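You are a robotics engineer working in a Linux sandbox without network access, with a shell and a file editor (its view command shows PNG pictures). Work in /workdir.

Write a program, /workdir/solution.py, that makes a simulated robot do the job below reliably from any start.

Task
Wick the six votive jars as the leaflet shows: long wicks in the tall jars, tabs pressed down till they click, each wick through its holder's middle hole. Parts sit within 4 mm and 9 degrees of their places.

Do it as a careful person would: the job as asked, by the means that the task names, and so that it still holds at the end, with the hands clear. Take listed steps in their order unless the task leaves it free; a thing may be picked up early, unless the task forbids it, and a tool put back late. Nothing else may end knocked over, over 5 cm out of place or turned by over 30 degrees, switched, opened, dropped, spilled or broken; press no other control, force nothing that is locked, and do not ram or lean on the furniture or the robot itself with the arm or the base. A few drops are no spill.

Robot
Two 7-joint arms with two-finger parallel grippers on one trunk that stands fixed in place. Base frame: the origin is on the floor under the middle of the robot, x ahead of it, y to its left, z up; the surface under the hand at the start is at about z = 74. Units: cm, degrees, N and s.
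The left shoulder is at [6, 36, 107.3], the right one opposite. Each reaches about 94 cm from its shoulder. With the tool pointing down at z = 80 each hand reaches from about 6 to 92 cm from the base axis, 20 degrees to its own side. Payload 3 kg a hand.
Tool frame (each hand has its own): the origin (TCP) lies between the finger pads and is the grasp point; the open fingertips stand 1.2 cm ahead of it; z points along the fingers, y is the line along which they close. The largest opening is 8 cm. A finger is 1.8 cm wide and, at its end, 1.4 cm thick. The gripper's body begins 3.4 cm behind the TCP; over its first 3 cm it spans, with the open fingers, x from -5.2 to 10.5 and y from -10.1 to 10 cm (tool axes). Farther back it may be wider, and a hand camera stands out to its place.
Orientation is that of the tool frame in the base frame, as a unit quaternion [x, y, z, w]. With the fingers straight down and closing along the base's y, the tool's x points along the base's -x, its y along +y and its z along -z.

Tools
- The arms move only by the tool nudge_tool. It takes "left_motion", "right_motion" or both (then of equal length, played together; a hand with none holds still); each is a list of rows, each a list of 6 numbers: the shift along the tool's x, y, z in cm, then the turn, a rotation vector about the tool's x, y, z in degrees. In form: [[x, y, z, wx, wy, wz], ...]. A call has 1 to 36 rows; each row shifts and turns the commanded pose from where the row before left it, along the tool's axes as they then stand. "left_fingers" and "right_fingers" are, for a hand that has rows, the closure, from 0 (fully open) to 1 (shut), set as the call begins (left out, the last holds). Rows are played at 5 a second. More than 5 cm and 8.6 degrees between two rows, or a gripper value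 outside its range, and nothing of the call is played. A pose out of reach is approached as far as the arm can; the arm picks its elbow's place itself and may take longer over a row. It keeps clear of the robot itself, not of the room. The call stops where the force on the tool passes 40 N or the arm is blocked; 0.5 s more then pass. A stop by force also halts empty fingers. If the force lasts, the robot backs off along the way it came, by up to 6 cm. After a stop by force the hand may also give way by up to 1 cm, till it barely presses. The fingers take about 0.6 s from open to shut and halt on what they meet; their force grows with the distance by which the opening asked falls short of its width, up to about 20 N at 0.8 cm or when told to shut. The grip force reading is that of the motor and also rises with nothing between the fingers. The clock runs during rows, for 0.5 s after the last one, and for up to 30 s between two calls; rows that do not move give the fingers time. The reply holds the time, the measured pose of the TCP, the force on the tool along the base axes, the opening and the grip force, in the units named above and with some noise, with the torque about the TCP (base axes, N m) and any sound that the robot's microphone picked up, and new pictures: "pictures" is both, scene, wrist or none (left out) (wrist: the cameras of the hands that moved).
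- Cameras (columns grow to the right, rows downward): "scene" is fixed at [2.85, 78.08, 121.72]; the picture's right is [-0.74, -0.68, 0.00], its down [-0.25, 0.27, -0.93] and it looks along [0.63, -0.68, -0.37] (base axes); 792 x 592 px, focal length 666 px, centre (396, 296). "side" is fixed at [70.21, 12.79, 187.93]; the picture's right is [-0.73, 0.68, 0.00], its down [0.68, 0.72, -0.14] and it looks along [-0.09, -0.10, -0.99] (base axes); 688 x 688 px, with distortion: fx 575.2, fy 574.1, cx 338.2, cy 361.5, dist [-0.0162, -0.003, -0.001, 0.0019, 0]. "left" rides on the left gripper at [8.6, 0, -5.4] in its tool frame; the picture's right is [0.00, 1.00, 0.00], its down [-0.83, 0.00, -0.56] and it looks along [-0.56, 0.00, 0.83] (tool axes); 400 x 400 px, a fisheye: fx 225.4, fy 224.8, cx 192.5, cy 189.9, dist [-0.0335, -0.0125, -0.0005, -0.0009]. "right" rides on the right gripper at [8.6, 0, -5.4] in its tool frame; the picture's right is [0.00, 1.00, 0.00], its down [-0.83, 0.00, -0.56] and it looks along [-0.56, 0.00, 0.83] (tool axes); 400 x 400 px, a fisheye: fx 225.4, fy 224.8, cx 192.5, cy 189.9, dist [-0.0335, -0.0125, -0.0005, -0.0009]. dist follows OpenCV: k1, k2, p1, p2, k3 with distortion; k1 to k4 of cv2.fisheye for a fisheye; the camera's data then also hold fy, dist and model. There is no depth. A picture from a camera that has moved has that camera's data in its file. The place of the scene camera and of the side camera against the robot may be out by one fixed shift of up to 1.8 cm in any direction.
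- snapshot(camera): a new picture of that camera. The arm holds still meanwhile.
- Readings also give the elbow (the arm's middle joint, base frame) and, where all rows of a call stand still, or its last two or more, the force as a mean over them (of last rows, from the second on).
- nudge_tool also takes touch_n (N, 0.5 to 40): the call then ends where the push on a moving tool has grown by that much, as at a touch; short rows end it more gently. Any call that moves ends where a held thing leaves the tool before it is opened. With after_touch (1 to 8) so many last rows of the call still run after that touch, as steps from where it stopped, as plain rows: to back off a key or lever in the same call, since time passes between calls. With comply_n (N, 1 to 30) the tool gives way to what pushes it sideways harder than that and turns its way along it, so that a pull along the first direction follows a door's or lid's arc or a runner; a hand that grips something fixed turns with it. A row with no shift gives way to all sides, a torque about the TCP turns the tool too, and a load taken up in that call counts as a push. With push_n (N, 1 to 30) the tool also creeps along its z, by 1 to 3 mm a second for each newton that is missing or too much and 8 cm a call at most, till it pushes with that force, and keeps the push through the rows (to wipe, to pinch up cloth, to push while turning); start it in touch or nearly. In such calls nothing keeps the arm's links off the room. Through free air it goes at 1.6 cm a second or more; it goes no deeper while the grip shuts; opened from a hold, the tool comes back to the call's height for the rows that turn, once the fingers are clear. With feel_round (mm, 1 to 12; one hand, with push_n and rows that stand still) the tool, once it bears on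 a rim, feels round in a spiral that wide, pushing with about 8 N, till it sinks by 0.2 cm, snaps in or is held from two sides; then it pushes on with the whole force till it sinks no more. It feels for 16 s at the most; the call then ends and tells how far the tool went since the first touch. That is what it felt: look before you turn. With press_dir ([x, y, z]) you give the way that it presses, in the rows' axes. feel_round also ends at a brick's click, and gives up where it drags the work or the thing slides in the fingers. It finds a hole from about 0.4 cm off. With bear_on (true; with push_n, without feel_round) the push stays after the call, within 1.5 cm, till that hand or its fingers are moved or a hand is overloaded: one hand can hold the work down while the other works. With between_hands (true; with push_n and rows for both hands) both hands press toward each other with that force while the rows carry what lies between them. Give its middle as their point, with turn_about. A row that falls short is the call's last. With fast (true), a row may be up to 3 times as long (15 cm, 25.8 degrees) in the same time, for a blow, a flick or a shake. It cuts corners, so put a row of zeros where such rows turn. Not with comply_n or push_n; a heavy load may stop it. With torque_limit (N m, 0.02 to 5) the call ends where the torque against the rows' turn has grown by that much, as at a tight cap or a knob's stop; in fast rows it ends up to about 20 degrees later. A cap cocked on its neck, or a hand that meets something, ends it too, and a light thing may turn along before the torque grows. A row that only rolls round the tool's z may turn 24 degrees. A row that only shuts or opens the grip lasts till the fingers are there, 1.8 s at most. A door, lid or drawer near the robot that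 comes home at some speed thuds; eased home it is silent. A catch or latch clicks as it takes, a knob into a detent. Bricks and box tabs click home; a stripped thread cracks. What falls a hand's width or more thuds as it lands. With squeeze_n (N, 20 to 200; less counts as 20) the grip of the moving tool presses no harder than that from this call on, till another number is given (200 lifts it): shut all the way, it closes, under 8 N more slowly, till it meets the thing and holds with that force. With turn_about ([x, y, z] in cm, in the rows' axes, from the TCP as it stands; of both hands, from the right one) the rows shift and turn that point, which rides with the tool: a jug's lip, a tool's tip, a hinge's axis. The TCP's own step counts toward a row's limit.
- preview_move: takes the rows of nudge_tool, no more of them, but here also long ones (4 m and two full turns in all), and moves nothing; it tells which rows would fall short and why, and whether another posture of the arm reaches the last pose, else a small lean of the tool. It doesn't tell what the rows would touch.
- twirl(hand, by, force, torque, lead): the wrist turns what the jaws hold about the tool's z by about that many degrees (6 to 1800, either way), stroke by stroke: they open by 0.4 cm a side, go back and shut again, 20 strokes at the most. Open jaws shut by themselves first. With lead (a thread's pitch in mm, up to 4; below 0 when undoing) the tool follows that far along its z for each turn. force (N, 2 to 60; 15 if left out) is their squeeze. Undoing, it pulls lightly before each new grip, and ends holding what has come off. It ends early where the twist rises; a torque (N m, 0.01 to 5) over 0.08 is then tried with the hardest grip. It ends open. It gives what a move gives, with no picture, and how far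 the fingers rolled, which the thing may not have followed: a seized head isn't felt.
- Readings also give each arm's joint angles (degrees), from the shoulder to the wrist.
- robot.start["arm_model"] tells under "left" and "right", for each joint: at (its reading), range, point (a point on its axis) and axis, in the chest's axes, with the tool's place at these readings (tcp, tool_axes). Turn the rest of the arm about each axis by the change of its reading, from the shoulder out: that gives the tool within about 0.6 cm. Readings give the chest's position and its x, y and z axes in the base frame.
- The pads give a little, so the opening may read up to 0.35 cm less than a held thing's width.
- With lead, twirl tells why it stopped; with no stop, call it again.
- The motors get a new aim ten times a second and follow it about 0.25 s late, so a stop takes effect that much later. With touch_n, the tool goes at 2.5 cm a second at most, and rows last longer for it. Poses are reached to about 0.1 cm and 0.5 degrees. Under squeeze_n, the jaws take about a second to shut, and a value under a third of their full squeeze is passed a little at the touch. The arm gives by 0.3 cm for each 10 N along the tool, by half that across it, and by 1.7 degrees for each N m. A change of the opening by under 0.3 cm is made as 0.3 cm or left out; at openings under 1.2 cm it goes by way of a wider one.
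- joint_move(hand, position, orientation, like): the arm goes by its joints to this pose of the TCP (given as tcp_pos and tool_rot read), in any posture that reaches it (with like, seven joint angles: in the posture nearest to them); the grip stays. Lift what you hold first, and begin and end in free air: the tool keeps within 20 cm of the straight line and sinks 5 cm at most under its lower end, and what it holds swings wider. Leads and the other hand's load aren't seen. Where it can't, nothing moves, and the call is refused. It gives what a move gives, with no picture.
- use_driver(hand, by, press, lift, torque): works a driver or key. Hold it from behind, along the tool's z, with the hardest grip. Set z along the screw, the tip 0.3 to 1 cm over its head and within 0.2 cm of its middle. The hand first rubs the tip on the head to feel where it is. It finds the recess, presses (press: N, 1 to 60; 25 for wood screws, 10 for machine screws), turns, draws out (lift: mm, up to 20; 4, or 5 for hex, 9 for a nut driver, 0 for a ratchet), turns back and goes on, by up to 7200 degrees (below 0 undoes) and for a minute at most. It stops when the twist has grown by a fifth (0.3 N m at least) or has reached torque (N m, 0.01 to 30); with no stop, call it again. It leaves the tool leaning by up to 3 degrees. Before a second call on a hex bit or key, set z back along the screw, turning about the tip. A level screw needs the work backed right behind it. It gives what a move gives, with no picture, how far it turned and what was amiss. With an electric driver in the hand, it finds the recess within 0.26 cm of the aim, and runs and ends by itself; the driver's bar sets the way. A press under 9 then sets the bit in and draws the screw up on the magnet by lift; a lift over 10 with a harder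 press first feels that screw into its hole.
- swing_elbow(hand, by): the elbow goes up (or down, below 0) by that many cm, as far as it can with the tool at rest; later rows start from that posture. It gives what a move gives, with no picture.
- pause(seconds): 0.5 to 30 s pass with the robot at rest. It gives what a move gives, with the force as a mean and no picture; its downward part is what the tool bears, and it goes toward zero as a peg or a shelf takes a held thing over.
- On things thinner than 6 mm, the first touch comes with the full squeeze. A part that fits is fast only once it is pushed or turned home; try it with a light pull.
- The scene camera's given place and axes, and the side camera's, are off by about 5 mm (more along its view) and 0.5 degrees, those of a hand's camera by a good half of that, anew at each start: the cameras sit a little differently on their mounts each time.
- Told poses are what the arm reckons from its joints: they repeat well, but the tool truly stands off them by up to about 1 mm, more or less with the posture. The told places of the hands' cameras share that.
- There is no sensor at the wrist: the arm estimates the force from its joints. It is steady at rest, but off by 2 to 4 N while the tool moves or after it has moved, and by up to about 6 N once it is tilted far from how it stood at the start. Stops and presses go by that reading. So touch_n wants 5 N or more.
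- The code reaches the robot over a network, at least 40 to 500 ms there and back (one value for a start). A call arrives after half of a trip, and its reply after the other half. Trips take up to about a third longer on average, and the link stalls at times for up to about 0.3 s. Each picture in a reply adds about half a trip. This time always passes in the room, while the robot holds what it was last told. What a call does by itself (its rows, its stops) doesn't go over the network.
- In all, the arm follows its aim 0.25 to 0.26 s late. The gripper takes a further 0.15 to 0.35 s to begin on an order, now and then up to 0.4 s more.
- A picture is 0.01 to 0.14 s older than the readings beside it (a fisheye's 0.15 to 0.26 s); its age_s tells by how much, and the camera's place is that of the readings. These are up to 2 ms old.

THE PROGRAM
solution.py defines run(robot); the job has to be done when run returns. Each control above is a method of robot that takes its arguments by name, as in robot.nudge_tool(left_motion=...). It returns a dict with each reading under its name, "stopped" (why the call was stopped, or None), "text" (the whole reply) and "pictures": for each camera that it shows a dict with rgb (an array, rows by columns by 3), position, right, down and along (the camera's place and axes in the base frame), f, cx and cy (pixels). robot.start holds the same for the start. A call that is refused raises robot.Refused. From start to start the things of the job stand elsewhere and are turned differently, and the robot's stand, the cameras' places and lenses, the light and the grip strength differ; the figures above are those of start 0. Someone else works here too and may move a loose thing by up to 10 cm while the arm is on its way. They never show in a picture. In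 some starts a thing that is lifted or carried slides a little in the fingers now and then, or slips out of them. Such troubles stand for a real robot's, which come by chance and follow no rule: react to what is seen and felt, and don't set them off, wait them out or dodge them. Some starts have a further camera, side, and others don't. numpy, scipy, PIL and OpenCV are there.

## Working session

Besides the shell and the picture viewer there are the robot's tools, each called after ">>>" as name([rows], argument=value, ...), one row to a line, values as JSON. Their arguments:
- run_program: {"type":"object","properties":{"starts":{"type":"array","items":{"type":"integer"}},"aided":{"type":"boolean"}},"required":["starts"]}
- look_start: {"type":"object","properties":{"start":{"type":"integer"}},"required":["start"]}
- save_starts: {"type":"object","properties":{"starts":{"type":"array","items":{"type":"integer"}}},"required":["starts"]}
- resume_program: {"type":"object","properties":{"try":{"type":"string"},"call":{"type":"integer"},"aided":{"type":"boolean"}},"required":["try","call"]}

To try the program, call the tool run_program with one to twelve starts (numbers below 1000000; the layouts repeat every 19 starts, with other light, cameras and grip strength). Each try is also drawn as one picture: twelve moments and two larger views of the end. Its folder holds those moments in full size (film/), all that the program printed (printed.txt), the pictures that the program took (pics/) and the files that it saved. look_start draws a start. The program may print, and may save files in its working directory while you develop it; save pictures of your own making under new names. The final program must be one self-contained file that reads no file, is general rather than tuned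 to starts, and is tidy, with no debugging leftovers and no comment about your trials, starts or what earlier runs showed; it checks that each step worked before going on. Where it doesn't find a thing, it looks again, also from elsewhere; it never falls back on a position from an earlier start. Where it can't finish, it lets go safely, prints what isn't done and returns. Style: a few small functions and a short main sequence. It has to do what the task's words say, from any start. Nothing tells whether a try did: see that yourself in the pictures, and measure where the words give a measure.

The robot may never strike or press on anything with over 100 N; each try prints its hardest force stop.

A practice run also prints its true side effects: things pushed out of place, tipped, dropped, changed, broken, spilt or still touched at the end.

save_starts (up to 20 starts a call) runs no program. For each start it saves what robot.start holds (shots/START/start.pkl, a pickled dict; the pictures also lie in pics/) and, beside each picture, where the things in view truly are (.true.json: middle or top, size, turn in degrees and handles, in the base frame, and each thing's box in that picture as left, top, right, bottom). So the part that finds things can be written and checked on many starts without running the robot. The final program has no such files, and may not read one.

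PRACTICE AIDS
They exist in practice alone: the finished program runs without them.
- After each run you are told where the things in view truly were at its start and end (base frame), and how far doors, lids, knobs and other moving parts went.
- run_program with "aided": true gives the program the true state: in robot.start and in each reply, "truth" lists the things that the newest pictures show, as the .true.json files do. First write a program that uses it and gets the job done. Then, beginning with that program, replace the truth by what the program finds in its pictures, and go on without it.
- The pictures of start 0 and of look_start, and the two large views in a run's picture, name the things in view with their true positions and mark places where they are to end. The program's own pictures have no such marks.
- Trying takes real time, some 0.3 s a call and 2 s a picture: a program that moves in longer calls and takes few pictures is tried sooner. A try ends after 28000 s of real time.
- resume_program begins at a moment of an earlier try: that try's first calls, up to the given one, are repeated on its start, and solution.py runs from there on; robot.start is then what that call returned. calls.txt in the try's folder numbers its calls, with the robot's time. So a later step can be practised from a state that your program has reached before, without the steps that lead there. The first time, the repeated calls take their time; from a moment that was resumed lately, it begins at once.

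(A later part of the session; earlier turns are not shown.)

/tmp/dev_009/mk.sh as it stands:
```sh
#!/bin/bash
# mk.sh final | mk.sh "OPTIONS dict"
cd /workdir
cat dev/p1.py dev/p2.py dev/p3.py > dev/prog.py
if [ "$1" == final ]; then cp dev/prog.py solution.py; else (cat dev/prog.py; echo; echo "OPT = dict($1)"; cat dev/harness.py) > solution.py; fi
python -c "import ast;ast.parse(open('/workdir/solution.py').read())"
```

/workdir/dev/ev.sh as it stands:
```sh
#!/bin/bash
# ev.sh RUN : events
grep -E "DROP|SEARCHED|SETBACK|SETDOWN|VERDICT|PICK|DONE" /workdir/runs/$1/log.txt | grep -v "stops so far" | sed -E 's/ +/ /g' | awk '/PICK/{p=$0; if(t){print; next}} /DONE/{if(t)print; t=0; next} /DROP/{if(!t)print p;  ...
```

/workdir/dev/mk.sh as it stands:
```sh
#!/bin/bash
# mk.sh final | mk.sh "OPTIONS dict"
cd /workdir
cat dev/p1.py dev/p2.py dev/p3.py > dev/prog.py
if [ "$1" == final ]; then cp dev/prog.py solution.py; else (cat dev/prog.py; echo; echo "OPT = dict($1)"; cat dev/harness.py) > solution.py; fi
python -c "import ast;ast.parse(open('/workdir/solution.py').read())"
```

```bash
cat /tmp/s0 /tmp/s1 | sort | awk '{print}' | sed -E 's/ \| s([0-9.]+) l([0-9]+) (e[-0-9./]+|\[[^]]*\])/ |\1l\2/g' | cut -c1-120
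```

```text
16#174   (79.7, 0) 13+15s s0.70 l0 e1.1/1.1 |0.48l4 ==> s0.66 l0 e0.2/0.1 |0.33l0
16#210   (75.5, 108) 14+14s s0.61 l107 e0.5/0.4 |0.46l8 ==> s0.71 l107 e0.3/0.2 |0.45l10
16#326   (75.7, 110) 15+13s s0.68 l109 e0.2/0.2 |0.47l13 ==> s0.73 l109 e0.3/0.2
16#402   None 13+15s s0.68 l2 [ 61.7 -25.4  79. ] |0.47l13 ==> s0.70 l0 [ 61.7 -25.5  78.6] |0.42l26
16#438   None 13+15s s0.63 l0 [ 62.1 -21.5  79.6] |0.48l12 ==> s0.68 l0 [ 62.1 -21.5  78.6] |0.39l176
16#490   (76.5, 0) 15+18s s0.81 l0 e0.1/-0.0 |0.51l49 ==> s0.83 l0 e0.2/-0.0
19#198   (76.7, 0) 6+12s s0.59 l0 e0.1/0.0 |0.24l81 ==> s0.71 l0 e0.1/0.0 |0.24l45
19#257   (75.6, 109) 14+19s s0.67 l108 e0.2/0.1 |0.46l72 ==> s0.72 l109 e0.2/0.2 |0.48l94
19#531   (75.7, 110) 15+13s s0.67 l110 e0.2/0.0 |0.64l94 ==> s0.67 l109 e0.3/0.2 |0.69l94
19#72    (76.9, 90) 5+12s s0.35 l90 e0.4/-0.0 |0.31l99 ==> s0.38 l90 e0.2/-0.0 |0.31l109
19#855   (74.5, 0) 19+21s s0.69 l0 e0.1/-0.0 |0.34l0 ==> s0.79 l0 e0.1/-0.0 |0.37l0
20#164   (79.7, 0) 15+15s s0.65 l0 e1.1/1.1 |0.41l57 ==> s0.68 l1 e0.6/0.6 |0.37l52
20#217   (74.4, 94) 14+19s s0.62 l94 e0.2/0.0 |0.45l0 ==> s0.67 l94 e0.1/0.0 |0.36l0
20#239   (74.4, 94) 15+19s s0.63 l94 e0.1/0.0 |0.52l0 ==> s0.68 l94 e0.1/0.0 |0.42l45
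20#420   (75.7, 3) 18+19s s0.73 l3 e0.0/-0.0 |0.53l18 ==> s0.80 l4 e0.0/-0.0 |0.53l168
21#161   (80.9, 0) 18+15s s0.57 l0 e0.3/-0.1 |0.41l0 ==> s0.54 l1 e0.4/0.3 |0.35l0
21#231   None 19+20s s0.58 l0 [ 54.  -14.8  77.6] |0.51l103 ==> s0.65 l0 [ 53.9 -14.9  77.6] |0.47l115
21#343   (76.5, 0) 16+19s s0.75 l0 e0.1/-0.0 |0.48l37 ==> s0.81 l0 e0.1/-0.0
21#406   (75.7, 0) 16+18s s0.78 l2 e0.1/-0.0 |0.36l22 ==> s0.82 l1 e0.2/0.0 |0.46l130
22#300   (76.5, 0) 21+18s s0.76 l0 e0.2/-0.0 |0.38l18 ==> s0.82 l0 e0.2/-0.0 |0.31l15
22#385   (76.5, 0) 18+10s s0.77 l0 e0.2/-0.0 ==> s0.81 l0 e0.2/-0.0
23#223   None 14+21s s0.61 l0 [ 78.5 -31.8  78.6] |0.43l97 ==> s0.70 l0 [ 78.5 -31.8  78.6] |0.47l106
23#260   None 14+15s s0.68 l0 [ 78.7 -27.7  78.6] |0.42l97 ==> s0.70 l0 [ 78.7 -27.7  78.6] |0.45l95
24#621   (75.5, 108) 16+14s s0.60 l107 e0.3/0.2 |0.49l0 ==> s0.66 l107 e0.3/0.2 |0.44l10
24#794   None 15+18s s0.61 l0 [63.4 -3.7 77.6] |0.54l14 ==> s0.66 l0 [63.4 -3.7 77.6] |0.36l47
24#836   (76.8, 5) 16+20s s0.30 l15 e14.9/-0.8 |0.29l169 ==> s0.31 l156 e14.5/-0.2 |0.26l167
24#937   (75.4, 163) 16+20s s0.64 l0 e10.1/1.1 |0.58l7 ==> s0.73 l0 e10.2/1.1
25#105   (77.9, 0) 5+12s s0.66 l0 e0.2/0.0 |0.22l76 ==> s0.75 l0 e0.1/0.0
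25#166   (76.7, 0) 5+10s s0.64 l0 e0.1/0.0 |0.26l60 ==> s0.70 l0 e0.1/0.0 |0.38l25
25#238   (79.7, 0) 18+15s s0.61 l0 e1.1/1.1 |0.47l102 ==> s0.65 l0 e0.1/0.1 |0.51l113
25#338   (76.0, 21) 15+21s s0.60 l20 e0.1/0.0 |0.38l6 ==> s0.62 l22 e0.2/0.1 |0.39l10
26#131   (76.7, 0) 5+10s s0.66 l0 e0.1/0.0 |0.25l75 ==> s0.72 l0 e0.1/0.0 |0.37l37
26#169   (76.7, 0) 5+11s s0.64 l0 e0.1/0.0 |0.27l66 ==> s0.72 l0 e0.2/0.0 |0.34l34
26#228   (76.3, 90) 15+15s s0.71 l94 e0.2/0.1 |0.49l96 ==> s0.60 l94 e0.4/0.2 |0.38l70
26#264   (80.9, 0) 14+13s s0.63 l1 e0.3/0.3 |0.47l67 ==> s0.65 l0 e0.2/-0.1 |0.54l61
26#404   None 13+15s s0.67 l116 [ 66.1 -24.5  75.7] |0.45l92 ==> s0.73 l116 [ 66.1 -24.5  75.8] |0.41l94
26#58    (77.9, 0) 4+10s s0.67 l0 e0.2/0.0 |0.25l0 ==> s0.78 l0 e0.2/0.0 |0.21l8
27#221   (80.9, 0) 14+14s s0.61 l0 e0.2/-0.1 |0.42l69 ==> s0.61 l0 e0.3/-0.1 |0.48l59
27#273   None 12+14s s0.65 l0 [ 59.6 -26.4  79.6] |0.44l23 ==> s0.66 l0 [ 59.5 -26.3  78.6] |0.45l14
27#329   None 15+13s s0.65 l94 [ 55.7 -13.9  74.5] |0.49l104 ==> s0.69 l94 [ 55.8 -13.9  74.5] |0.44l108
27#474   (74.5, 180) 17+20s s0.67 l165 e0.3/0.1 |0.45l9 ==> s0.71 l171 e0.3/0.2 |0.51l170
27#514   (75.6, 2) 17+17s s0.78 l3 e0.1/-0.1 |0.56l180 ==> s0.82 l2 e0.1/0.0 |0.82l2
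27#558   (74.5, 0) 17+20s s0.72 l0 e0.1/-0.0 |0.41l31 ==> s0.75 l0 e0.1/-0.0 |0.30l147
27#93    (77.9, 0) 5+10s s0.62 l0 e0.2/0.0 |0.26l73 ==> s0.75 l0 e0.2/0.0 |0.30l55
28#214   (80.9, 0) 13+13s s0.58 l0 e0.2/-0.1 |0.44l94 ==> s0.48 l0 e0.2/-0.1 |0.50l94
28#296   None 11+14s s0.61 l0 [ 74.5 -15.   78.6] |0.50l111 ==> s0.67 l0 [ 74.5 -15.   78.6] |0.39l97
28#454   (75.7, 0) 14+11s s0.76 l2 e0.1/-0.1 ==> s0.81 l1 e0.2/0.1
28#91    (78.7, 25) 5+9s s0.56 l23 e0.2/-0.1 |0.30l14 ==> s0.69 l25 e0.1/0.1 |0.31l12
30#159   (76.7, 0) 5+10s s0.64 l0 e0.1/0.0 |0.25l62 ==> s0.71 l0 e0.1/0.0 |0.37l27
30#199   (74.4, 94) 15+13s s0.59 l94 e0.1/0.0 |0.44l88 ==> s0.64 l94 e0.1/0.0 |0.29l94
30#252   (74.4, 94) 14+14s s0.59 l94 e0.1/0.0 |0.46l94 ==> s0.64 l94 e0.1/0.0 |0.43l93
30#308   (79.7, 0) 13+13s s0.59 l1 e1.5/1.5 |0.44l94 ==> s0.58 l0 e0.1/0.1 |0.43l94
30#376   None 16+14s s0.58 l101 [ 63.9 -11.4  74.7] |0.47l103 ==> s0.66 l94 [ 63.  -11.3  74.5] |0.48l110
30#628   (76.0, 20) 18+18s s0.62 l20 e0.2/-0.1 |0.51l126 ==> s0.69 l20 e0.1/-0.0 |0.37l139
30#88    (77.9, 0) 5+9s s0.68 l0 e0.1/0.0 |0.19l0 ==> s0.77 l0 e0.1/0.0 |0.19l145
```

```bash
cd /workdir && dev/mk.sh "drops=dict(jar=.1,wick=.3,holder=.3),most=4,calls=1000,wall=3000"
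```

```text
(no output)
```

>>> run_program(starts=[29,31,32,33,34,35,36,37,38,39,40,41], aided=true)

```text
start 29: the program ran to its end; ended at 1182 s after 463 calls; force stops 0; side effects: none; picture: runs/012_start29/film.png
truly, at the start (base frame, cm): pouring board middle [61.9, 16.6, 75.1], turned -3.0 degrees; tall votive jar middle [72.9, 33.0, 77.9], turned -151.0 degrees; small wick holder middle [62.2, -5.2, 76.5], turned -20.0 degrees; tall votive jar middle [75.8, 58.4, 77.9], turned -64.0 degrees; small wick holder middle [60.8, -9.3, 76.5], turned -20.0 degrees; tall votive jar middle [78.2, 70.2, 77.9], turned -129.0 degrees; small wick holder middle [59.3, -13.3, 76.5], turned -20.0 degrees; short votive jar middle [53.3, 38.9, 76.7], turned 21.0 degrees; small wick holder middle [57.8, -17.3, 76.5], turned -20.0 degrees; short votive jar middle [62.1, 54.7, 76.7], turned 42.0 degrees; small wick holder middle [56.3, -21.4, 76.5], turned -20.0 degrees; short votive jar middle [52.5, 67.6, 76.7], turned 143.0 degrees; small wick holder middle [54.9, -25.4, 76.5], turned -20.0 degrees; long wick middle [78.6, -4.0, 79.7], turned 87.0 degrees; long wick middle [78.3, -8.0, 79.7], turned 87.0 degrees; long wick middle [78.1, -12.0, 79.7], turned 87.0 degrees
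truly, at the end (base frame, cm): pouring board middle [61.9, 16.6, 75.1], turned -3.0 degrees; tall votive jar middle [51.5, 12.3, 78.9], turned 177.0 degrees; small wick holder middle [72.1, 21.3, 80.1], turned -95.0 degrees; tall votive jar middle [71.5, 11.2, 78.9], turned -94.0 degrees; small wick holder middle [51.9, 22.3, 80.1], turned -94.0 degrees; tall votive jar middle [61.5, 11.7, 78.9], turned -162.0 degrees; small wick holder middle [61.9, 21.8, 80.1], turned -96.0 degrees; short votive jar middle [52.1, 22.2, 77.7], turned -25.0 degrees; small wick holder middle [71.5, 11.3, 82.5], turned -94.0 degrees; short votive jar middle [72.1, 21.1, 77.7], turned -19.0 degrees; small wick holder middle [51.4, 12.2, 82.5], turned -94.0 degrees; short votive jar middle [62.1, 21.7, 77.7], turned -26.0 degrees; small wick holder middle [61.4, 11.7, 82.5], turned 88.0 degrees; long wick middle [61.5, 11.7, 80.5], turned 111.0 degrees; long wick middle [71.5, 11.2, 80.5], turned 93.0 degrees; long wick middle [51.5, 12.3, 80.5], turned 115.0 degrees
SB a part slipped out of the 
SB a part slipped out of the 
SB a part slipped out of the 
All six jars are wicked.
VERDICT 0 bad; calls 454 clock 1182

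start 31: the program ran to its end; ended at 913 s after 466 calls; force stops 0; side effects: none; picture: runs/012_start31/film.png
truly, at the start (base frame, cm): pouring board middle [62.9, 26.0, 75.1], turned 5.0 degrees; tall votive jar middle [74.6, 44.4, 77.9], turned 101.0 degrees; small wick holder middle [58.7, 7.2, 76.5], turned -17.0 degrees; tall votive jar middle [65.2, 54.5, 77.9], turned -16.0 degrees; small wick holder middle [57.5, 3.1, 76.5], turned -17.0 degrees; tall votive jar middle [59.1, 67.4, 77.9], turned 1.0 degrees; small wick holder middle [56.2, -1.1, 76.5], turned -17.0 degrees; short votive jar middle [62.4, 75.5, 76.7], turned 76.0 degrees; small wick holder middle [55.0, -5.2, 76.5], turned -17.0 degrees; short votive jar middle [74.8, 66.7, 76.7], turned 72.0 degrees; small wick holder middle [53.7, -9.3, 76.5], turned -17.0 degrees; short votive jar middle [51.7, 77.5, 76.7], turned 41.0 degrees; small wick holder middle [52.5, -13.4, 76.5], turned -17.0 degrees; long wick middle [74.7, 6.0, 79.7], turned 86.0 degrees; long wick middle [74.4, 2.0, 79.7], turned 86.0 degrees; long wick middle [74.1, -2.0, 79.7], turned 86.0 degrees
truly, at the end (base frame, cm): pouring board middle [62.9, 26.0, 75.1], turned 5.0 degrees; tall votive jar middle [53.3, 20.0, 78.9], turned 88.0 degrees; small wick holder middle [72.1, 31.7, 80.1], turned -84.0 degrees; tall votive jar middle [63.3, 21.0, 78.9], turned -47.0 degrees; small wick holder middle [62.2, 31.0, 80.1], turned -84.0 degrees; tall votive jar middle [73.2, 21.9, 78.9], turned -44.0 degrees; small wick holder middle [52.2, 29.8, 80.1], turned -85.0 degrees; short votive jar middle [62.3, 31.0, 77.7], turned 114.0 degrees; small wick holder middle [73.1, 21.8, 82.5],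 turned -85.0 degrees; short votive jar middle [52.4, 30.0, 77.7], turned 12.0 degrees; small wick holder middle [63.4, 20.9, 82.5], turned -85.0 degrees; short votive jar middle [72.3, 31.8, 77.7], turned 41.0 degrees; small wick holder middle [53.2, 19.9, 82.5], turned -86.0 degrees; long wick middle [53.3, 20.0, 80.5], turned 91.0 degrees; long wick middle [63.3, 21.0, 80.5], turned 101.0 degrees; long wick middle [73.2, 21.9, 80.5], turned 93.0 degrees
SB a part slipped out of the 
SB a part slipped out of the 
SB a part slipped out of the 
SB a part slipped out of the 
All six jars are wicked.
VERDICT 1 bad; calls 455 clock 913

start 32: the program ran to its end; ended at 1738 s after 790 calls; force stops 0; side effects: none; picture: runs/012_start32/film.png
truly, at the start (base frame, cm): pouring board middle [68.7, 21.5, 75.1], turned 6.0 degrees; tall votive jar middle [67.3, 51.1, 77.9], turned -178.0 degrees; small wick holder middle [59.3, -1.2, 76.5], turned 12.0 degrees; tall votive jar middle [84.1, 51.3, 77.9], turned 91.0 degrees; small wick holder middle [60.2, -5.4, 76.5], turned 12.0 degrees; tall votive jar middle [61.6, 42.2, 77.9], turned 53.0 degrees; small wick holder middle [61.1, -9.6, 76.5], turned 12.0 degrees; short votive jar middle [77.2, 70.6, 76.7], turned -64.0 degrees; small wick holder middle [62.0, -13.8, 76.5], turned 12.0 degrees; short votive jar middle [52.8, 52.3, 76.7], turned 47.0 degrees; small wick holder middle [62.9, -18.0, 76.5], turned 12.0 degrees; short votive jar middle [74.8, 41.4, 76.7], turned 88.0 degrees; small wick holder middle [63.8, -22.2, 76.5], turned 12.0 degrees; long wick middle [77.7, -5.7, 79.7], turned 102.0 degrees; long wick middle [78.6, -9.6, 79.7], turned 102.0 degrees; long wick middle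 [79.4, -13.5, 79.7], turned 102.0 degrees
truly, at the end (base frame, cm): pouring board middle [68.7, 21.5, 75.1], turned 6.0 degrees; tall votive jar middle [79.2, 17.7, 78.9], turned 152.0 degrees; small wick holder middle [78.1, 27.6, 80.1], turned -87.0 degrees; tall votive jar middle [69.3, 16.5, 78.9], turned 61.0 degrees; small wick holder middle [79.3, 17.8, 82.5], turned -83.0 degrees; tall votive jar middle [59.3, 15.3, 78.9], turned 28.0 degrees; small wick holder middle [66.6, 21.9, 76.7], turned -175.0 degrees; short votive jar middle [68.2, 26.5, 77.7], turned -139.0 degrees; small wick holder middle [68.2, 26.6, 80.1], turned -83.0 degrees; short votive jar middle [78.1, 27.6, 77.7], turned 75.0 degrees; small wick holder middle [58.2, 25.5, 80.1], turned -84.0 degrees; short votive jar middle [58.2, 25.4, 77.7], turned 37.0 degrees; small wick holder middle [69.3, 16.5, 82.5], turned 97.0 degrees; long wick middle [69.3, 16.5, 80.5], turned 102.0 degrees; long wick middle [59.3, 15.3, 80.5], turned 117.0 degrees; long wick middle [79.2, 17.7, 80.5], turned 100.0 degrees
SB a part slipped out of the 
SB a part slipped out of the 
SB a part slipped out of the 
SB a part slipped out of the 
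SB a part slipped out of the 
SB a holder didn't go over it
SB a holder didn't go over it
SB a holder didn't go over it
SB a holder didn't go over it
SB the fingers didn't get hol
Not fitted: ['holder']
VERDICT 1 bad; calls 778 clock 1738

start 33: the program ran to its end; ended at 1532 s after 592 calls; force stops 0; side effects: none; picture: runs/012_start33/film.png
truly, at the start (base frame, cm): pouring board middle [56.6, 18.2, 75.1], turned 179.0 degrees; tall votive jar middle [47.9, 46.6, 77.9], turned 162.0 degrees; small wick holder middle [53.4, 2.6, 76.5], turned -17.0 degrees; tall votive jar middle [58.1, 61.1, 77.9], turned -30.0 degrees; small wick holder middle [52.2, -1.5, 76.5], turned -17.0 degrees; tall votive jar middle [60.9, 72.3, 77.9], turned -108.0 degrees; small wick holder middle [50.9, -5.6, 76.5], turned -17.0 degrees; short votive jar middle [51.0, 33.1, 76.7], turned 93.0 degrees; small wick holder middle [49.7, -9.7, 76.5], turned -17.0 degrees; short votive jar middle [65.5, 47.1, 76.7], turned 97.0 degrees; small wick holder middle [48.4, -13.8, 76.5], turned -17.0 degrees; short votive jar middle [45.7, 61.5, 76.7], turned 57.0 degrees; small wick holder middle [47.2, -17.9, 76.5], turned -17.0 degrees; long wick middle [77.8, 1.7, 79.7], turned 64.0 degrees; long wick middle [76.0, -1.9, 79.7], turned 64.0 degrees; long wick middle [74.3, -5.5, 79.7], turned 64.0 degrees
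truly, at the end (base frame, cm): pouring board middle [56.6, 18.2, 75.1], turned 179.0 degrees; tall votive jar middle [66.4, 13.2, 78.9], turned 133.0 degrees; small wick holder middle [53.4, 2.6, 76.5], turned -17.0 degrees; tall votive jar middle [46.4, 13.4, 78.9], turned -91.0 degrees; small wick holder middle [46.3, 13.5, 82.5], turned -92.0 degrees; tall votive jar middle [56.6, 13.3, 78.9], turned -155.0 degrees; small wick holder middle [56.7, 23.5, 80.1], turned -91.0 degrees; short votive jar middle [66.7, 23.2, 77.7], turned 48.0 degrees; small wick holder middle [46.7, 23.3, 80.1], turned -91.0 degrees; short votive jar middle [46.6, 23.2, 77.7], turned 36.0 degrees; small wick holder middle [66.5, 13.3, 82.5], turned -90.0 degrees; short votive jar middle [56.6, 23.3, 77.7], turned 72.0 degrees; small wick holder middle [56.8, 13.3, 82.5], turned -91.0 degrees; long wick middle [66.4, 13.2, 80.5], turned 67.0 degrees; long wick middle [46.4, 13.4, 80.5], turned 64.0 degrees; long wick middle [56.6, 13.3, 80.5], turned -119.0 degrees
SB a part slipped out of the 
SB a long wick isn't where it
SB a part slipped out of the 
Not fitted: ['short wick', 'holder']
VERDICT 1 bad; calls 587 clock 1532

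start 34: the program ran to its end; ended at 1161 s after 492 calls; force stops 0; side effects: none; picture: runs/012_start34/film.png
truly, at the start (base frame, cm): pouring board middle [69.4, 16.7, 75.1], turned -91.0 degrees; tall votive jar middle [61.0, 62.1, 77.9], turned 120.0 degrees; small wick holder middle [62.7, -10.7, 76.5], turned 0.0 degrees; tall votive jar middle [79.6, 68.6, 77.9], turned 141.0 degrees; small wick holder middle [62.6, -15.0, 76.5], turned 0.0 degrees; tall votive jar middle [69.6, 58.1, 77.9], turned -175.0 degrees; small wick holder middle [62.6, -19.3, 76.5], turned 0.0 degrees; short votive jar middle [75.8, 48.7, 76.7], turned 48.0 degrees; small wick holder middle [62.6, -23.6, 76.5], turned 0.0 degrees; short votive jar middle [57.7, 44.6, 76.7], turned -122.0 degrees; small wick holder middle [62.6, -27.9, 76.5], turned 0.0 degrees; short votive jar middle [57.0, 53.2, 76.7], turned -178.0 degrees; small wick holder middle [62.5, -32.2, 76.5], turned 0.0 degrees; long wick middle [71.6, -5.8, 79.7], turned 93.0 degrees; long wick middle [71.8, -9.8, 79.7], turned 93.0 degrees; long wick middle [72.1, -13.8, 79.7], turned 93.0 degrees
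truly, at the end (base frame, cm): pouring board middle [69.4, 16.7, 75.1], turned -91.0 degrees; tall votive jar middle [74.4, 16.6, 78.9], turned 74.0 degrees; small wick holder middle [74.4, 26.6, 82.5], turned -1.0 degrees; tall votive jar middle [74.5, 26.6, 78.9], turned 111.0 degrees; small wick holder middle [64.4, 26.6, 80.1], turned -2.0 degrees; tall votive jar middle [74.1, 6.6, 78.9], turned 156.0 degrees; small wick holder middle [74.5, 16.6, 82.5], turned -1.0 degrees; short votive jar middle [64.4, 16.8, 77.7], turned 18.0 degrees; small wick holder middle [64.4, 16.8, 80.1], turned -1.0 degrees; short votive jar middle [64.2, 6.7, 77.7], turned -161.0 degrees; small wick holder middle [74.0, 6.5, 82.5], turned -1.0 degrees; short votive jar middle [64.5, 26.8, 77.7], turned 166.0 degrees; small wick holder middle [64.1, 6.7, 80.1], turned -1.0 degrees; long wick middle [74.5, 26.6, 80.5], turned 103.0 degrees; long wick middle [74.4, 16.6, 80.5], turned 103.0 degrees; long wick middle [74.1, 6.6, 80.5], turned 104.0 degrees
SB a part slipped out of the 
SB a part slipped out of the 
SB a part slipped out of the 
SB a part slipped out of the 
All six jars are wicked.
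VERDICT 0 bad; calls 483 clock 1161

start 35: the program ran to its end; ended at 1494 s after 574 calls; force stops 0; side effects: none; picture: runs/012_start35/film.png
truly, at the start (base frame, cm): pouring board middle [48.7, 18.2, 75.1], turned -177.0 degrees; tall votive jar middle [64.8, 59.1, 77.9], turned 178.0 degrees; small wick holder middle [43.0, -2.9, 76.5], turned -9.0 degrees; tall votive jar middle [56.4, 52.6, 77.9], turned 180.0 degrees; small wick holder middle [42.3, -7.2, 76.5], turned -9.0 degrees; tall votive jar middle [58.0, 40.7, 77.9], turned 176.0 degrees; small wick holder middle [41.6, -11.4, 76.5], turned -9.0 degrees; short votive jar middle [38.7, 39.5, 76.7], turned 128.0 degrees; small wick holder middle [40.9, -15.7, 76.5], turned -9.0 degrees; short votive jar middle [35.0, 50.9, 76.7], turned 60.0 degrees; small wick holder middle [40.2, -19.9, 76.5], turned -9.0 degrees; short votive jar middle [48.5, 65.0, 76.7], turned 118.0 degrees; small wick holder middle [39.6, -24.1, 76.5], turned -9.0 degrees; long wick middle [64.5, -5.6, 79.7], turned 82.0 degrees; long wick middle [63.9, -9.6, 79.7], turned 82.0 degrees; long wick middle [63.3, -13.5, 79.7], turned 82.0 degrees
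truly, at the end (base frame, cm): pouring board middle [48.7, 18.3, 75.1], turned -178.0 degrees; tall votive jar middle [48.9, 13.2, 78.9], turned 134.0 degrees; small wick holder middle [58.3, 23.6, 80.1], turned -86.0 degrees; tall votive jar middle [58.9, 13.7, 78.9], turned 152.0 degrees; small wick holder middle [48.3, 23.2, 80.1], turned -87.0 degrees; tall votive jar middle [38.9, 13.0, 78.9], turned 167.0 degrees; small wick holder middle [38.3, 22.8, 80.1], turned 93.0 degrees; short votive jar middle [38.4, 22.9, 77.7], turned 81.0 degrees; small wick holder middle [58.8, 13.7, 82.5], turned -87.0 degrees; short votive jar middle [48.4, 23.2, 77.7], turned 76.0 degrees; small wick holder middle [48.8, 13.1, 82.5], turned -86.0 degrees; short votive jar middle [58.4, 23.7, 77.7], turned 44.0 degrees; small wick holder middle [38.9, 13.1, 82.5], turned -88.0 degrees; long wick middle [38.9, 13.0, 80.5], turned 102.0 degrees; long wick middle [48.9, 13.2, 80.5], turned 82.0 degrees; long wick middle [58.9, 13.7, 80.5], turned 87.0 degrees
SB a tall jar isn't where it 
SB a part slipped out of the 
SB a part slipped out of the 
SB the fingers didn't get hol
SB the fingers didn't get hol
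SB a part slipped out of the 
SB a part slipped out of the 
All six jars are wicked.
VERDICT 0 bad; calls 562 clock 1494

start 36: the program ran to its end; ended at 884 s after 444 calls; force stops 0; side effects: none; picture: runs/012_start36/film.png
truly, at the start (base frame, cm): pouring board middle [59.1, 17.4, 75.1], turned -91.0 degrees; tall votive jar middle [58.7, 41.1, 77.9], turned 7.0 degrees; small wick holder middle [48.9, -2.8, 76.5], turned 0.0 degrees; tall votive jar middle [81.6, 39.2, 77.9], turned -22.0 degrees; small wick holder middle [49.0, -7.1, 76.5], turned 0.0 degrees; tall votive jar middle [42.0, 54.0, 77.9], turned -134.0 degrees; small wick holder middle [49.0, -11.4, 76.5], turned 0.0 degrees; short votive jar middle [40.2, 40.7, 76.7], turned -143.0 degrees; small wick holder middle [49.0, -15.7, 76.5], turned 0.0 degrees; short votive jar middle [39.2, 28.5, 76.7], turned 51.0 degrees; small wick holder middle [49.1, -20.0, 76.5], turned 0.0 degrees; short votive jar middle [59.8, 51.6, 76.7], turned 171.0 degrees; small wick holder middle [49.1, -24.3, 76.5], turned 0.0 degrees; long wick middle [60.8, -5.8, 79.7], turned 104.0 degrees; long wick middle [61.8, -9.7, 79.7], turned 104.0 degrees; long wick middle [62.8, -13.6, 79.7], turned 104.0 degrees
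truly, at the end (base frame, cm): pouring board middle [59.1, 17.4, 75.1], turned -91.0 degrees; tall votive jar middle [63.9, 7.2, 78.9], turned -24.0 degrees; small wick holder middle [53.8, 7.4, 80.1], turned 0.0 degrees; tall votive jar middle [64.0, 17.3, 78.9], turned -37.0 degrees; small wick holder middle [64.1, 27.1, 82.5], turned -1.0 degrees; tall votive jar middle [64.1, 27.2, 78.9], turned -164.0 degrees; small wick holder middle [54.0, 27.2, 80.1], turned -3.0 degrees; short votive jar middle [54.0, 17.3, 77.7], turned -158.0 degrees; small wick holder middle [64.1, 17.2, 82.5], turned -1.0 degrees; short votive jar middle [53.9, 7.5, 77.7], turned 36.0 degrees; small wick holder middle [54.1, 17.2, 80.1], turned -1.0 degrees; short votive jar middle [54.1, 27.4, 77.7], turned 137.0 degrees; small wick holder middle [63.9, 7.1, 82.5], turned -1.0 degrees; long wick middle [64.1, 27.2, 80.5], turned 122.0 degrees; long wick middle [64.0, 17.3, 80.5], turned 119.0 degrees; long wick middle [63.9, 7.2, 80.5], turned 123.0 degrees
SB a part slipped out of the 
SB a part slipped out of the 
All six jars are wicked.
VERDICT 0 bad; calls 438 clock 884

start 37: the program ran to its end; ended at 846 s after 419 calls; force stops 0; side effects: none; picture: runs/012_start37/film.png
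truly, at the start (base frame, cm): pouring board middle [62.8, 26.5, 75.1], turned -177.0 degrees; tall votive jar middle [80.4, 59.2, 77.9], turned 132.0 degrees; small wick holder middle [60.7, 8.6, 76.5], turned 3.0 degrees; tall votive jar middle [67.2, 81.2, 77.9], turned -167.0 degrees; small wick holder middle [60.9, 4.3, 76.5], turned 3.0 degrees; tall votive jar middle [87.4, 68.5, 77.9], turned -2.0 degrees; small wick holder middle [61.1, 0.0, 76.5], turned 3.0 degrees; short votive jar middle [69.9, 50.7, 76.7], turned -6.0 degrees; small wick holder middle [61.3, -4.3, 76.5], turned 3.0 degrees; short votive jar middle [51.4, 67.1, 76.7], turned -20.0 degrees; small wick holder middle [61.5, -8.6, 76.5], turned 3.0 degrees; short votive jar middle [52.2, 51.2, 76.7], turned -72.0 degrees; small wick holder middle [61.8, -12.9, 76.5], turned 3.0 degrees; long wick middle [75.6, 9.9, 79.7], turned 80.0 degrees; long wick middle [74.9, 5.9, 79.7], turned 80.0 degrees; long wick middle [74.3, 2.0, 79.7], turned 80.0 degrees
truly, at the end (base frame, cm): pouring board middle [62.8, 26.5, 75.1], turned -177.0 degrees; tall votive jar middle [53.0, 21.1, 78.9], turned 101.0 degrees; small wick holder middle [62.9, 21.7, 82.5], turned 92.0 degrees; tall votive jar middle [63.0, 21.6, 78.9], turned 148.0 degrees; small wick holder middle [72.4, 32.2, 80.2], turned -88.0 degrees; tall votive jar middle [73.0, 22.0, 78.9], turned -46.0 degrees; small wick holder middle [52.7, 31.3, 80.1], turned -87.0 degrees; short votive jar middle [62.4, 31.5, 77.7], turned -66.0 degrees; small wick holder middle [62.3, 31.3, 80.1], turned -86.0 degrees; short votive jar middle [72.6, 31.9, 77.7], turned -5.0 degrees; small wick holder middle [73.0, 22.1, 82.5], turned -87.0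 degrees; short votive jar middle [52.5, 31.2, 77.7], turned -132.0 degrees; small wick holder middle [53.0, 21.1, 82.5], turned 93.0 degrees; long wick middle [53.0, 21.1, 80.5], turned 93.0 degrees; long wick middle [63.0, 21.6, 80.5], turned 83.0 degrees; long wick middle [73.0, 22.0, 80.5], turned 95.0 degrees
SB a part slipped out of the 
SB a part slipped out of the 
All six jars are wicked.
VERDICT 0 bad; calls 413 clock 846

start 38: the program ran to its end; ended at 1105 s after 511 calls; force stops 0; side effects: none; picture: runs/012_start38/film.png
truly, at the start (base frame, cm): pouring board middle [61.1, 7.4, 75.1], turned 8.0 degrees; tall votive jar middle [78.5, 30.0, 77.9], turned 34.0 degrees; small wick holder middle [55.7, -15.7, 76.5], turned 22.0 degrees; tall votive jar middle [81.9, 49.4, 77.9], turned 106.0 degrees; small wick holder middle [57.3, -19.7, 76.5], turned 22.0 degrees; tall votive jar middle [61.6, 27.4, 77.9], turned -28.0 degrees; small wick holder middle [58.9, -23.7, 76.5], turned 22.0 degrees; short votive jar middle [68.2, 51.4, 76.7], turned 51.0 degrees; small wick holder middle [60.6, -27.6, 76.5], turned 22.0 degrees; short votive jar middle [71.2, 39.5, 76.7], turned 2.0 degrees; small wick holder middle [62.2, -31.6, 76.5], turned 22.0 degrees; short votive jar middle [51.4, 27.8, 76.7], turned -93.0 degrees; small wick holder middle [63.8, -35.6, 76.5], turned 22.0 degrees; long wick middle [78.1, -13.1, 79.7], turned 81.0 degrees; long wick middle [77.4, -17.1, 79.7], turned 81.0 degrees; long wick middle [76.8, -21.0, 79.7], turned 81.0 degrees
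truly, at the end (base frame, cm): pouring board middle [61.1, 7.4, 75.1], turned 8.0 degrees; tall votive jar middle [61.9, 2.3, 78.9], turned 4.0 degrees; small wick holder middle [70.1, 13.6, 80.1], turned -86.0 degrees; tall votive jar middle [71.8, 3.8, 78.9], turned 62.0 degrees; small wick holder middle [60.2, 12.1, 80.1], turned 100.0 degrees; tall votive jar middle [51.9, 1.1, 78.9], turned -26.0 degrees; small wick holder middle [50.3, 10.8, 80.1], turned 101.0 degrees; short votive jar middle [70.2, 13.7, 77.7], turned 9.0 degrees; small wick holder middle [71.8, 3.9, 82.5], turned 98.0 degrees; short votive jar middle [60.3, 12.3, 77.7], turned -68.0 degrees; small wick holder middle [51.9, 1.2, 82.5], turned 99.0 degrees; short votive jar middle [50.4, 10.9, 77.7], turned -105.0 degrees; small wick holder middle [61.9, 2.3, 82.5], turned 98.0 degrees; long wick middle [51.9, 1.1, 80.5], turned 97.0 degrees; long wick middle [61.9, 2.3, 80.5], turned 96.0 degrees; long wick middle [71.8, 3.8, 80.5], turned 96.0 degrees
SB a part slipped out of the 
SB a short jar isn't where it
SB a part slipped out of the 
SB a part slipped out of the 
SB a part slipped out of the 
SB a part slipped out of the 
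All six jars are wicked.
VERDICT 0 bad; calls 500 clock 1105

start 39: the program ran to its end; ended at 1078 s after 463 calls; force stops 0; side effects: none; picture: runs/012_start39/film.png
truly, at the start (base frame, cm): pouring board middle [48.3, 23.7, 75.1], turned 6.0 degrees; tall votive jar middle [52.4, 55.3, 77.9], turned 172.0 degrees; small wick holder middle [34.7, 4.9, 76.5], turned 24.0 degrees; tall votive jar middle [57.2, 66.8, 77.9], turned -52.0 degrees; small wick holder middle [36.4, 0.9, 76.5], turned 24.0 degrees; tall votive jar middle [36.1, 57.7, 77.9], turned 144.0 degrees; small wick holder middle [38.1, -3.0, 76.5], turned 24.0 degrees; short votive jar middle [60.8, 49.0, 76.7], turned 83.0 degrees; small wick holder middle [39.9, -6.9, 76.5], turned 24.0 degrees; short votive jar middle [34.4, 43.9, 76.7], turned 174.0 degrees; small wick holder middle [41.6, -10.9, 76.5], turned 24.0 degrees; short votive jar middle [40.6, 75.1, 76.7], turned -126.0 degrees; small wick holder middle [43.3, -14.8, 76.5], turned 24.0 degrees; long wick middle [59.2, -1.1, 79.7], turned 123.0 degrees; long wick middle [61.3, -4.4, 79.7], turned 123.0 degrees; long wick middle [63.5, -7.8, 79.7], turned 123.0 degrees
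truly, at the end (base frame, cm): pouring board middle [48.3, 23.7, 75.1], turned 6.0 degrees; tall votive jar middle [38.8, 17.6, 78.9], turned 127.0 degrees; small wick holder middle [57.6, 29.5, 80.1], turned -86.0 degrees; tall votive jar middle [48.7, 18.7, 78.9], turned -92.0 degrees; small wick holder middle [47.5, 28.5, 80.1], turned -83.0 degrees; tall votive jar middle [58.7, 19.7, 78.9], turned 100.0 degrees; small wick holder middle [37.8, 27.6, 80.1], turned 98.0 degrees; short votive jar middle [37.9, 27.6, 77.7], turned 24.0 degrees; small wick holder middle [58.8, 19.6, 82.5], turned 96.0 degrees; short votive jar middle [47.7, 28.7, 77.7], turned -156.0 degrees; small wick holder middle [48.6, 18.6, 82.5], turned 97.0 degrees; short votive jar middle [57.6, 29.7, 77.7], turned -127.0 degrees; small wick holder middle [38.7, 17.7, 82.5], turned 96.0 degrees; long wick middle [38.8, 17.6, 80.5], turned 128.0 degrees; long wick middle [48.7, 18.7, 80.5], turned 127.0 degrees; long wick middle [58.7, 19.7, 80.5], turned 139.0 degrees
SB a tall jar isn't where it 
SB a part slipped out of the 
SB a part slipped out of the 
SB a part slipped out of the 
All six jars are wicked.
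VERDICT 0 bad; calls 454 clock 1078

start 40: the program ran to its end; ended at 1189 s after 489 calls; force stops 0; side effects: none; picture: runs/012_start40/film.png
truly, at the start (base frame, cm): pouring board middle [51.0, 23.5, 75.1], turned -83.0 degrees; tall votive jar middle [51.7, 50.5, 77.9], turned 111.0 degrees; small wick holder middle [40.5, 2.8, 76.5], turned 8.0 degrees; tall votive jar middle [67.3, 64.5, 77.9], turned 137.0 degrees; small wick holder middle [41.1, -1.4, 76.5], turned 8.0 degrees; tall votive jar middle [42.0, 69.1, 77.9], turned 11.0 degrees; small wick holder middle [41.8, -5.7, 76.5], turned 8.0 degrees; short votive jar middle [66.6, 53.6, 76.7], turned -3.0 degrees; small wick holder middle [42.4, -9.9, 76.5], turned 8.0 degrees; short votive jar middle [54.4, 67.2, 76.7], turned -31.0 degrees; small wick holder middle [43.0, -14.2, 76.5], turned 8.0 degrees; short votive jar middle [40.4, 47.2, 76.7], turned 168.0 degrees; small wick holder middle [43.6, -18.4, 76.5], turned 8.0 degrees; long wick middle [61.7, -1.6, 79.7], turned 72.0 degrees; long wick middle [60.4, -5.4, 79.7], turned 72.0 degrees; long wick middle [59.2, -9.2, 79.7], turned 72.0 degrees
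truly, at the end (base frame, cm): pouring board middle [51.0, 23.5, 75.1], turned -83.0 degrees; tall votive jar middle [57.1, 14.2, 78.9], turned 27.0 degrees; small wick holder middle [54.6, 34.2, 82.5], turned 3.0 degrees; tall votive jar middle [55.9, 24.2, 78.9], turned 96.0 degrees; small wick holder middle [44.6, 33.0, 80.1], turned 5.0 degrees; tall votive jar middle [54.6, 34.1, 78.9], turned -37.0 degrees; small wick holder middle [55.9, 24.3, 82.5], turned 10.0 degrees; short votive jar middle [46.0, 22.9, 77.7], turned -34.0 degrees; small wick holder middle [45.9, 23.1, 80.1], turned 8.0 degrees; short votive jar middle [44.7, 32.9, 77.7], turned -60.0 degrees; small wick holder middle [57.2, 14.2, 82.5], turned 6.0 degrees; short votive jar middle [47.2, 13.0, 77.7], turned 139.0 degrees; small wick holder middle [47.2, 13.0, 80.1], turned 6.0 degrees; long wick middle [54.6, 34.1, 80.5], turned 105.0 degrees; long wick middle [55.9, 24.2, 80.5], turned 94.0 degrees; long wick middle [57.1, 14.2, 80.5], turned 79.0 degrees
SB a part slipped out of the 
SB a part slipped out of the 
SB a part slipped out of the 
SB a part slipped out of the 
SB a holder isn't where it wa
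All six jars are wicked.
VERDICT 0 bad; calls 477 clock 1189

start 41: the program ran to its end; ended at 2238 s after 790 calls; force stops 0; side effects: none; picture: runs/012_start41/film.png
truly, at the start (base frame, cm): pouring board middle [63.3, 19.9, 75.1], turned 81.0 degrees; tall votive jar middle [70.3, 54.5, 77.9], turned 154.0 degrees; small wick holder middle [57.6, -0.9, 76.5], turned 11.0 degrees; tall votive jar middle [80.2, 49.6, 77.9], turned 173.0 degrees; small wick holder middle [58.4, -5.1, 76.5], turned 11.0 degrees; tall votive jar middle [87.0, 59.8, 77.9], turned -74.0 degrees; small wick holder middle [59.2, -9.4, 76.5], turned 11.0 degrees; short votive jar middle [57.9, 45.1, 76.7], turned 74.0 degrees; small wick holder middle [60.0, -13.6, 76.5], turned 11.0 degrees; short votive jar middle [54.8, 69.9, 76.7], turned 169.0 degrees; small wick holder middle [60.8, -17.8, 76.5], turned 11.0 degrees; short votive jar middle [68.5, 42.2, 76.7], turned 165.0 degrees; small wick holder middle [61.5, -22.1, 76.5], turned 11.0 degrees; long wick middle [80.6, -3.3, 79.7], turned 100.0 degrees; long wick middle [81.3, -7.3, 79.7], turned 100.0 degrees; long wick middle [81.9, -11.2, 79.7], turned 100.0 degrees
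truly, at the end (base frame, cm): pouring board middle [63.3, 19.9, 75.1], turned 81.0 degrees; tall votive jar middle [68.2, 19.0, 78.9], turned 126.0 degrees; small wick holder middle [66.7, 9.0, 82.5], turned -9.0 degrees; tall votive jar middle [66.6, 9.1, 78.9], turned 143.0 degrees; small wick holder middle [59.9, 30.5, 80.1], turned -9.0 degrees; tall votive jar middle [69.8, 28.9, 78.9], turned -89.0 degrees; small wick holder middle [58.3, 20.6, 80.1], turned 172.0 degrees; short votive jar middle [58.3, 20.6, 77.7], turned 59.0 degrees; small wick holder middle [68.1, 18.9, 82.5], turned -7.0 degrees; short votive jar middle [59.9, 30.5, 77.7], turned 139.0 degrees; small wick holder middle [56.7, 10.5, 80.1], turned -8.0 degrees; short votive jar middle [56.7, 10.7, 77.7], turned 166.0 degrees; small wick holder middle [69.9, 28.8, 82.5], turned 171.0 degrees; long wick middle [69.8, 28.9, 80.5], turned 110.0 degrees; long wick middle [68.2, 19.0, 80.5], turned 116.0 degrees; long wick middle [66.6, 9.1, 80.5], turned 109.0 degrees
SB a part slipped out of the 
SB a part slipped out of the 
SB a part slipped out of the 
SB the fingers didn't get hol
SB the fingers didn't get hol
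SB the fingers didn't get hol
SB the fingers didn't get hol
SB the fingers didn't get hol
SB the fingers didn't get hol
SB the fingers didn't get hol
SB the fingers didn't get hol
SB the fingers didn't get hol
SB the fingers didn't get hol
SB the fingers didn't get hol
SB the arm didn't get there.
SB a part slipped out of the 
All six jars are wicked.
VERDICT 0 bad; calls 780 clock 2238
```

```bash
cd /workdir; grep VERDICT runs/012_start31/log.txt | cut -c1-200; for s in 31 32; do echo == $s; bash dev/ev.sh 012_start$s 190 | tail -22; done
```

```text
 912.7 #455 VERDICT [('small wick holder', [52.2, 29.8, 80.1], np.float64(0.43), -85.0, 0)]
 912.7 #455 PRINT VERDICT 1 bad; calls 455 clock 913
== 31
 221.4 #116 PICK left <short jar [62.41 75.58 76.7 ] y0 l0 s0.64 | err [0.01 0.08 0. ]> (0, 0, -0.8) [62.41 75.58 78.6 30. 0. ] gap 8.0 skew 0 cost 0.1
233.5 #124 slip
 285.4 #137 SEARCHED <short jar [62.55 53.99 76.7 ] y0 l0 s0.71 | err [-0.05 -0.11 0. ]>
 285.4 #138 PICK left <short jar [62.55 53.99 76.7 ] y0 l0 s0.71 | err [-0.05 -0.11 0. ]> (0, 0, -0.8) [62.55 53.99 78.6 15. 0. ] gap 8.0 skew 0 cost 0.0
 312.1 #154 DONE seat_jar
 312.1 #155 PICK left <short jar [51.83 77.56 76.7 ] y0 l0 s0.62 | err [0.13 0.06 0. ]> (0, 0, -0.8) [51.83 77.56 78.6 45. 0. ] gap 8.0 skew 0 cost 0.0
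323.8 #163 slip
 374.3 #176 SEARCHED <short jar [52.03 77.19 76.7 ] y0 l0 s0.72 | err [ 0.03 -0.11 0. ]>
 374.3 #177 PICK left <short jar [52.03 77.19 76.7 ] y0 l0 s0.72 | err [ 0.03 -0.11 0. ]> (0, 0, -0.8) [52.03 77.19 78.6 45. 0. ] gap 8.0 skew 0 cost 0.0
 402.4 #193 DONE seat_jar
 402.4 #194 PICK left <long wick [74.77 5.98 79.75] y0 l0 s0.73 | err [ 0.07 -0.02 0.05]> (0, 0, -0.7) [ 74.77 5.98 84.3 -15. 0. ] gap 2.41 skew 0 cost 0.1
414.7 #203 slip
 481.6 #216 SEARCHED <long wick [68.67 9.29 78.75] y0 l0 s0.62 | err [-0.13 -0.11 0.05]>
 481.6 #217 PICK left <long wick [68.67 9.29 78.75] y0 l0 s0.62 | err [-0.13 -0.11 0.05]> (0, 0, -0.7) [ 68.67 9.29 83.3 -15. 0. ] gap 2.41 skew 0 cost 0.1
 505.4 #230 DONE press_wick
 529.0 #246 PICK left <long wick [74.09 -2.01 79.75] y0 l0 s0.70 | err [-0.01 -0.01 0.05]> (0, 0, -0.7) [ 74.09 -2.01 84.3 -30. 0. ] gap 2.41 skew 0 cost 1.2
541.2 #255 slip
 603.0 #268 SEARCHED <long wick [73.59 4.93 80.75] y-0 l0 s0.62 | err [-0.11 -0.17 -0.15]>
 603.0 #269 PICK left <long wick [73.59 4.93 80.75] y-0 l0 s0.62 | err [-0.11 -0.17 -0.15]> (0, 0, -0.7) [ 73.59 4.93 85.3 -15. 0. ] gap 2.41 skew 0 cost 0.1
 626.4 #282 DONE press_wick
 912.7 #455 VERDICT [('small wick holder', [52.2, 29.8, 80.1], np.float64(0.43), -85.0, 0)]
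 912.7 #455 PRINT VERDICT 1 bad; calls 455 clock 913
== 32
1100.9 #468 SETBACK a holder didn't go over its wick.
1100.9 #468 SETDOWN <holder [68. 42. 74.46] y0 l0 s0.00 | err [-0.2 14.9 -8.74] dy83> 0
1128.4 #484 PICK left <holder [68.04 41.98 74.46] y0 l0 s0.69 | err [ 0.14 -0.02 -0.04] dy0> (0, 0, -0.1) [68.04 41.98 75.71 0.12 0. ] gap 2.6 skew 0 cost 0.1
1171.2 #516 SETBACK a holder didn't go over its wick.
1171.2 #516 SETDOWN <holder [68. 42. 74.46] y0 l0 s0.00 | err [-0.2 15.2 -8.64] dy84> 0
1198.3 #532 PICK left <holder [68.08 41.91 74.46] y-0 l0 s0.70 | err [ 0.18 0.01 -0.04] dy-0> (0, 0, -0.1) [68.08 41.91 75.71 -0.19 0. ] gap 2.6 skew 0 cost 0.1
1241.9 #564 SETBACK a holder didn't go over its wick.
1241.9 #564 SETDOWN <holder [68. 42. 74.46] y0 l0 s0.00 | err [-0.3 15.1 -8.54] dy83> 0
1269.2 #580 PICK left <holder [68.09 41.92 74.46] y-0 l0 s0.71 | err [ 0.19 0.02 -0.04] dy-0> (0, 0, -0.1) [68.09 41.92 75.71 -0.04 0. ] gap 2.6 skew 0 cost 0.1
1314.7 #614 SETBACK a holder didn't go over its wick.
1314.7 #614 SETDOWN <holder [68. 42. 74.46] y0 l0 s0.00 | err [-0.3 15. -8.04] dy83 tilt1> 0
1341.5 #629 PICK left <holder [68.09 42.05 74.46] y0 l0 s0.70 | err [ 0.09 0.05 -0.04] dy0> (0, 0, -0.1) [68.09 42.05 75.71 0.16 0. ] gap 2.6 skew 0 cost 0.1
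1371.5 #647 DONE thread_holder
1432.9 #677 SETBACK the fingers didn't get hold of a holder.
1492.1 #690 SEARCHED <holder [63.39 4.12 74.46] y172 l0 s0.78 | err [ 0.09 0.12 -0.04] dy0>
1507.5 #694 PICK left <holder [63.39 4.12 74.46] y172 l0 s0.78 | err [ 0.09 0.12 -0.04] dy0> (0, 0, 0.1) [ 63.39 4.12 75.91 -97.92 0. ] gap 7.35 skew 0 cost 4.6
1523.3 #701 SETDOWN <holder [72. 4. 74.46] y45 l0 s0.00 | err [ 8.5 0. -0.04] dy53> -45
1536.8 #711 PICK left <holder [72.16 4.05 74.46] y46 l0 s0.82 | err [ 0.16 -0.05 -0.04] dy-0> (0, 0, -0.1) [72.16 4.05 75.71 45.75 0. ] gap 2.6 skew 0 cost 1.0
1572.2 #729 DONE thread_holder
1699.5 #767 SEARCHED <holder [66.67 21.89 76.66] y4 l0 s0.69 | err [ 0.07 -0.01 -0.04] dy-1>
1737.9 #778 VERDICT [('small wick holder', [66.6, 21.9, 76.7], np.float64(4.84), -175.0, 0)]
1737.9 #778 PRINT VERDICT 1 bad; calls 778 clock 1738
```

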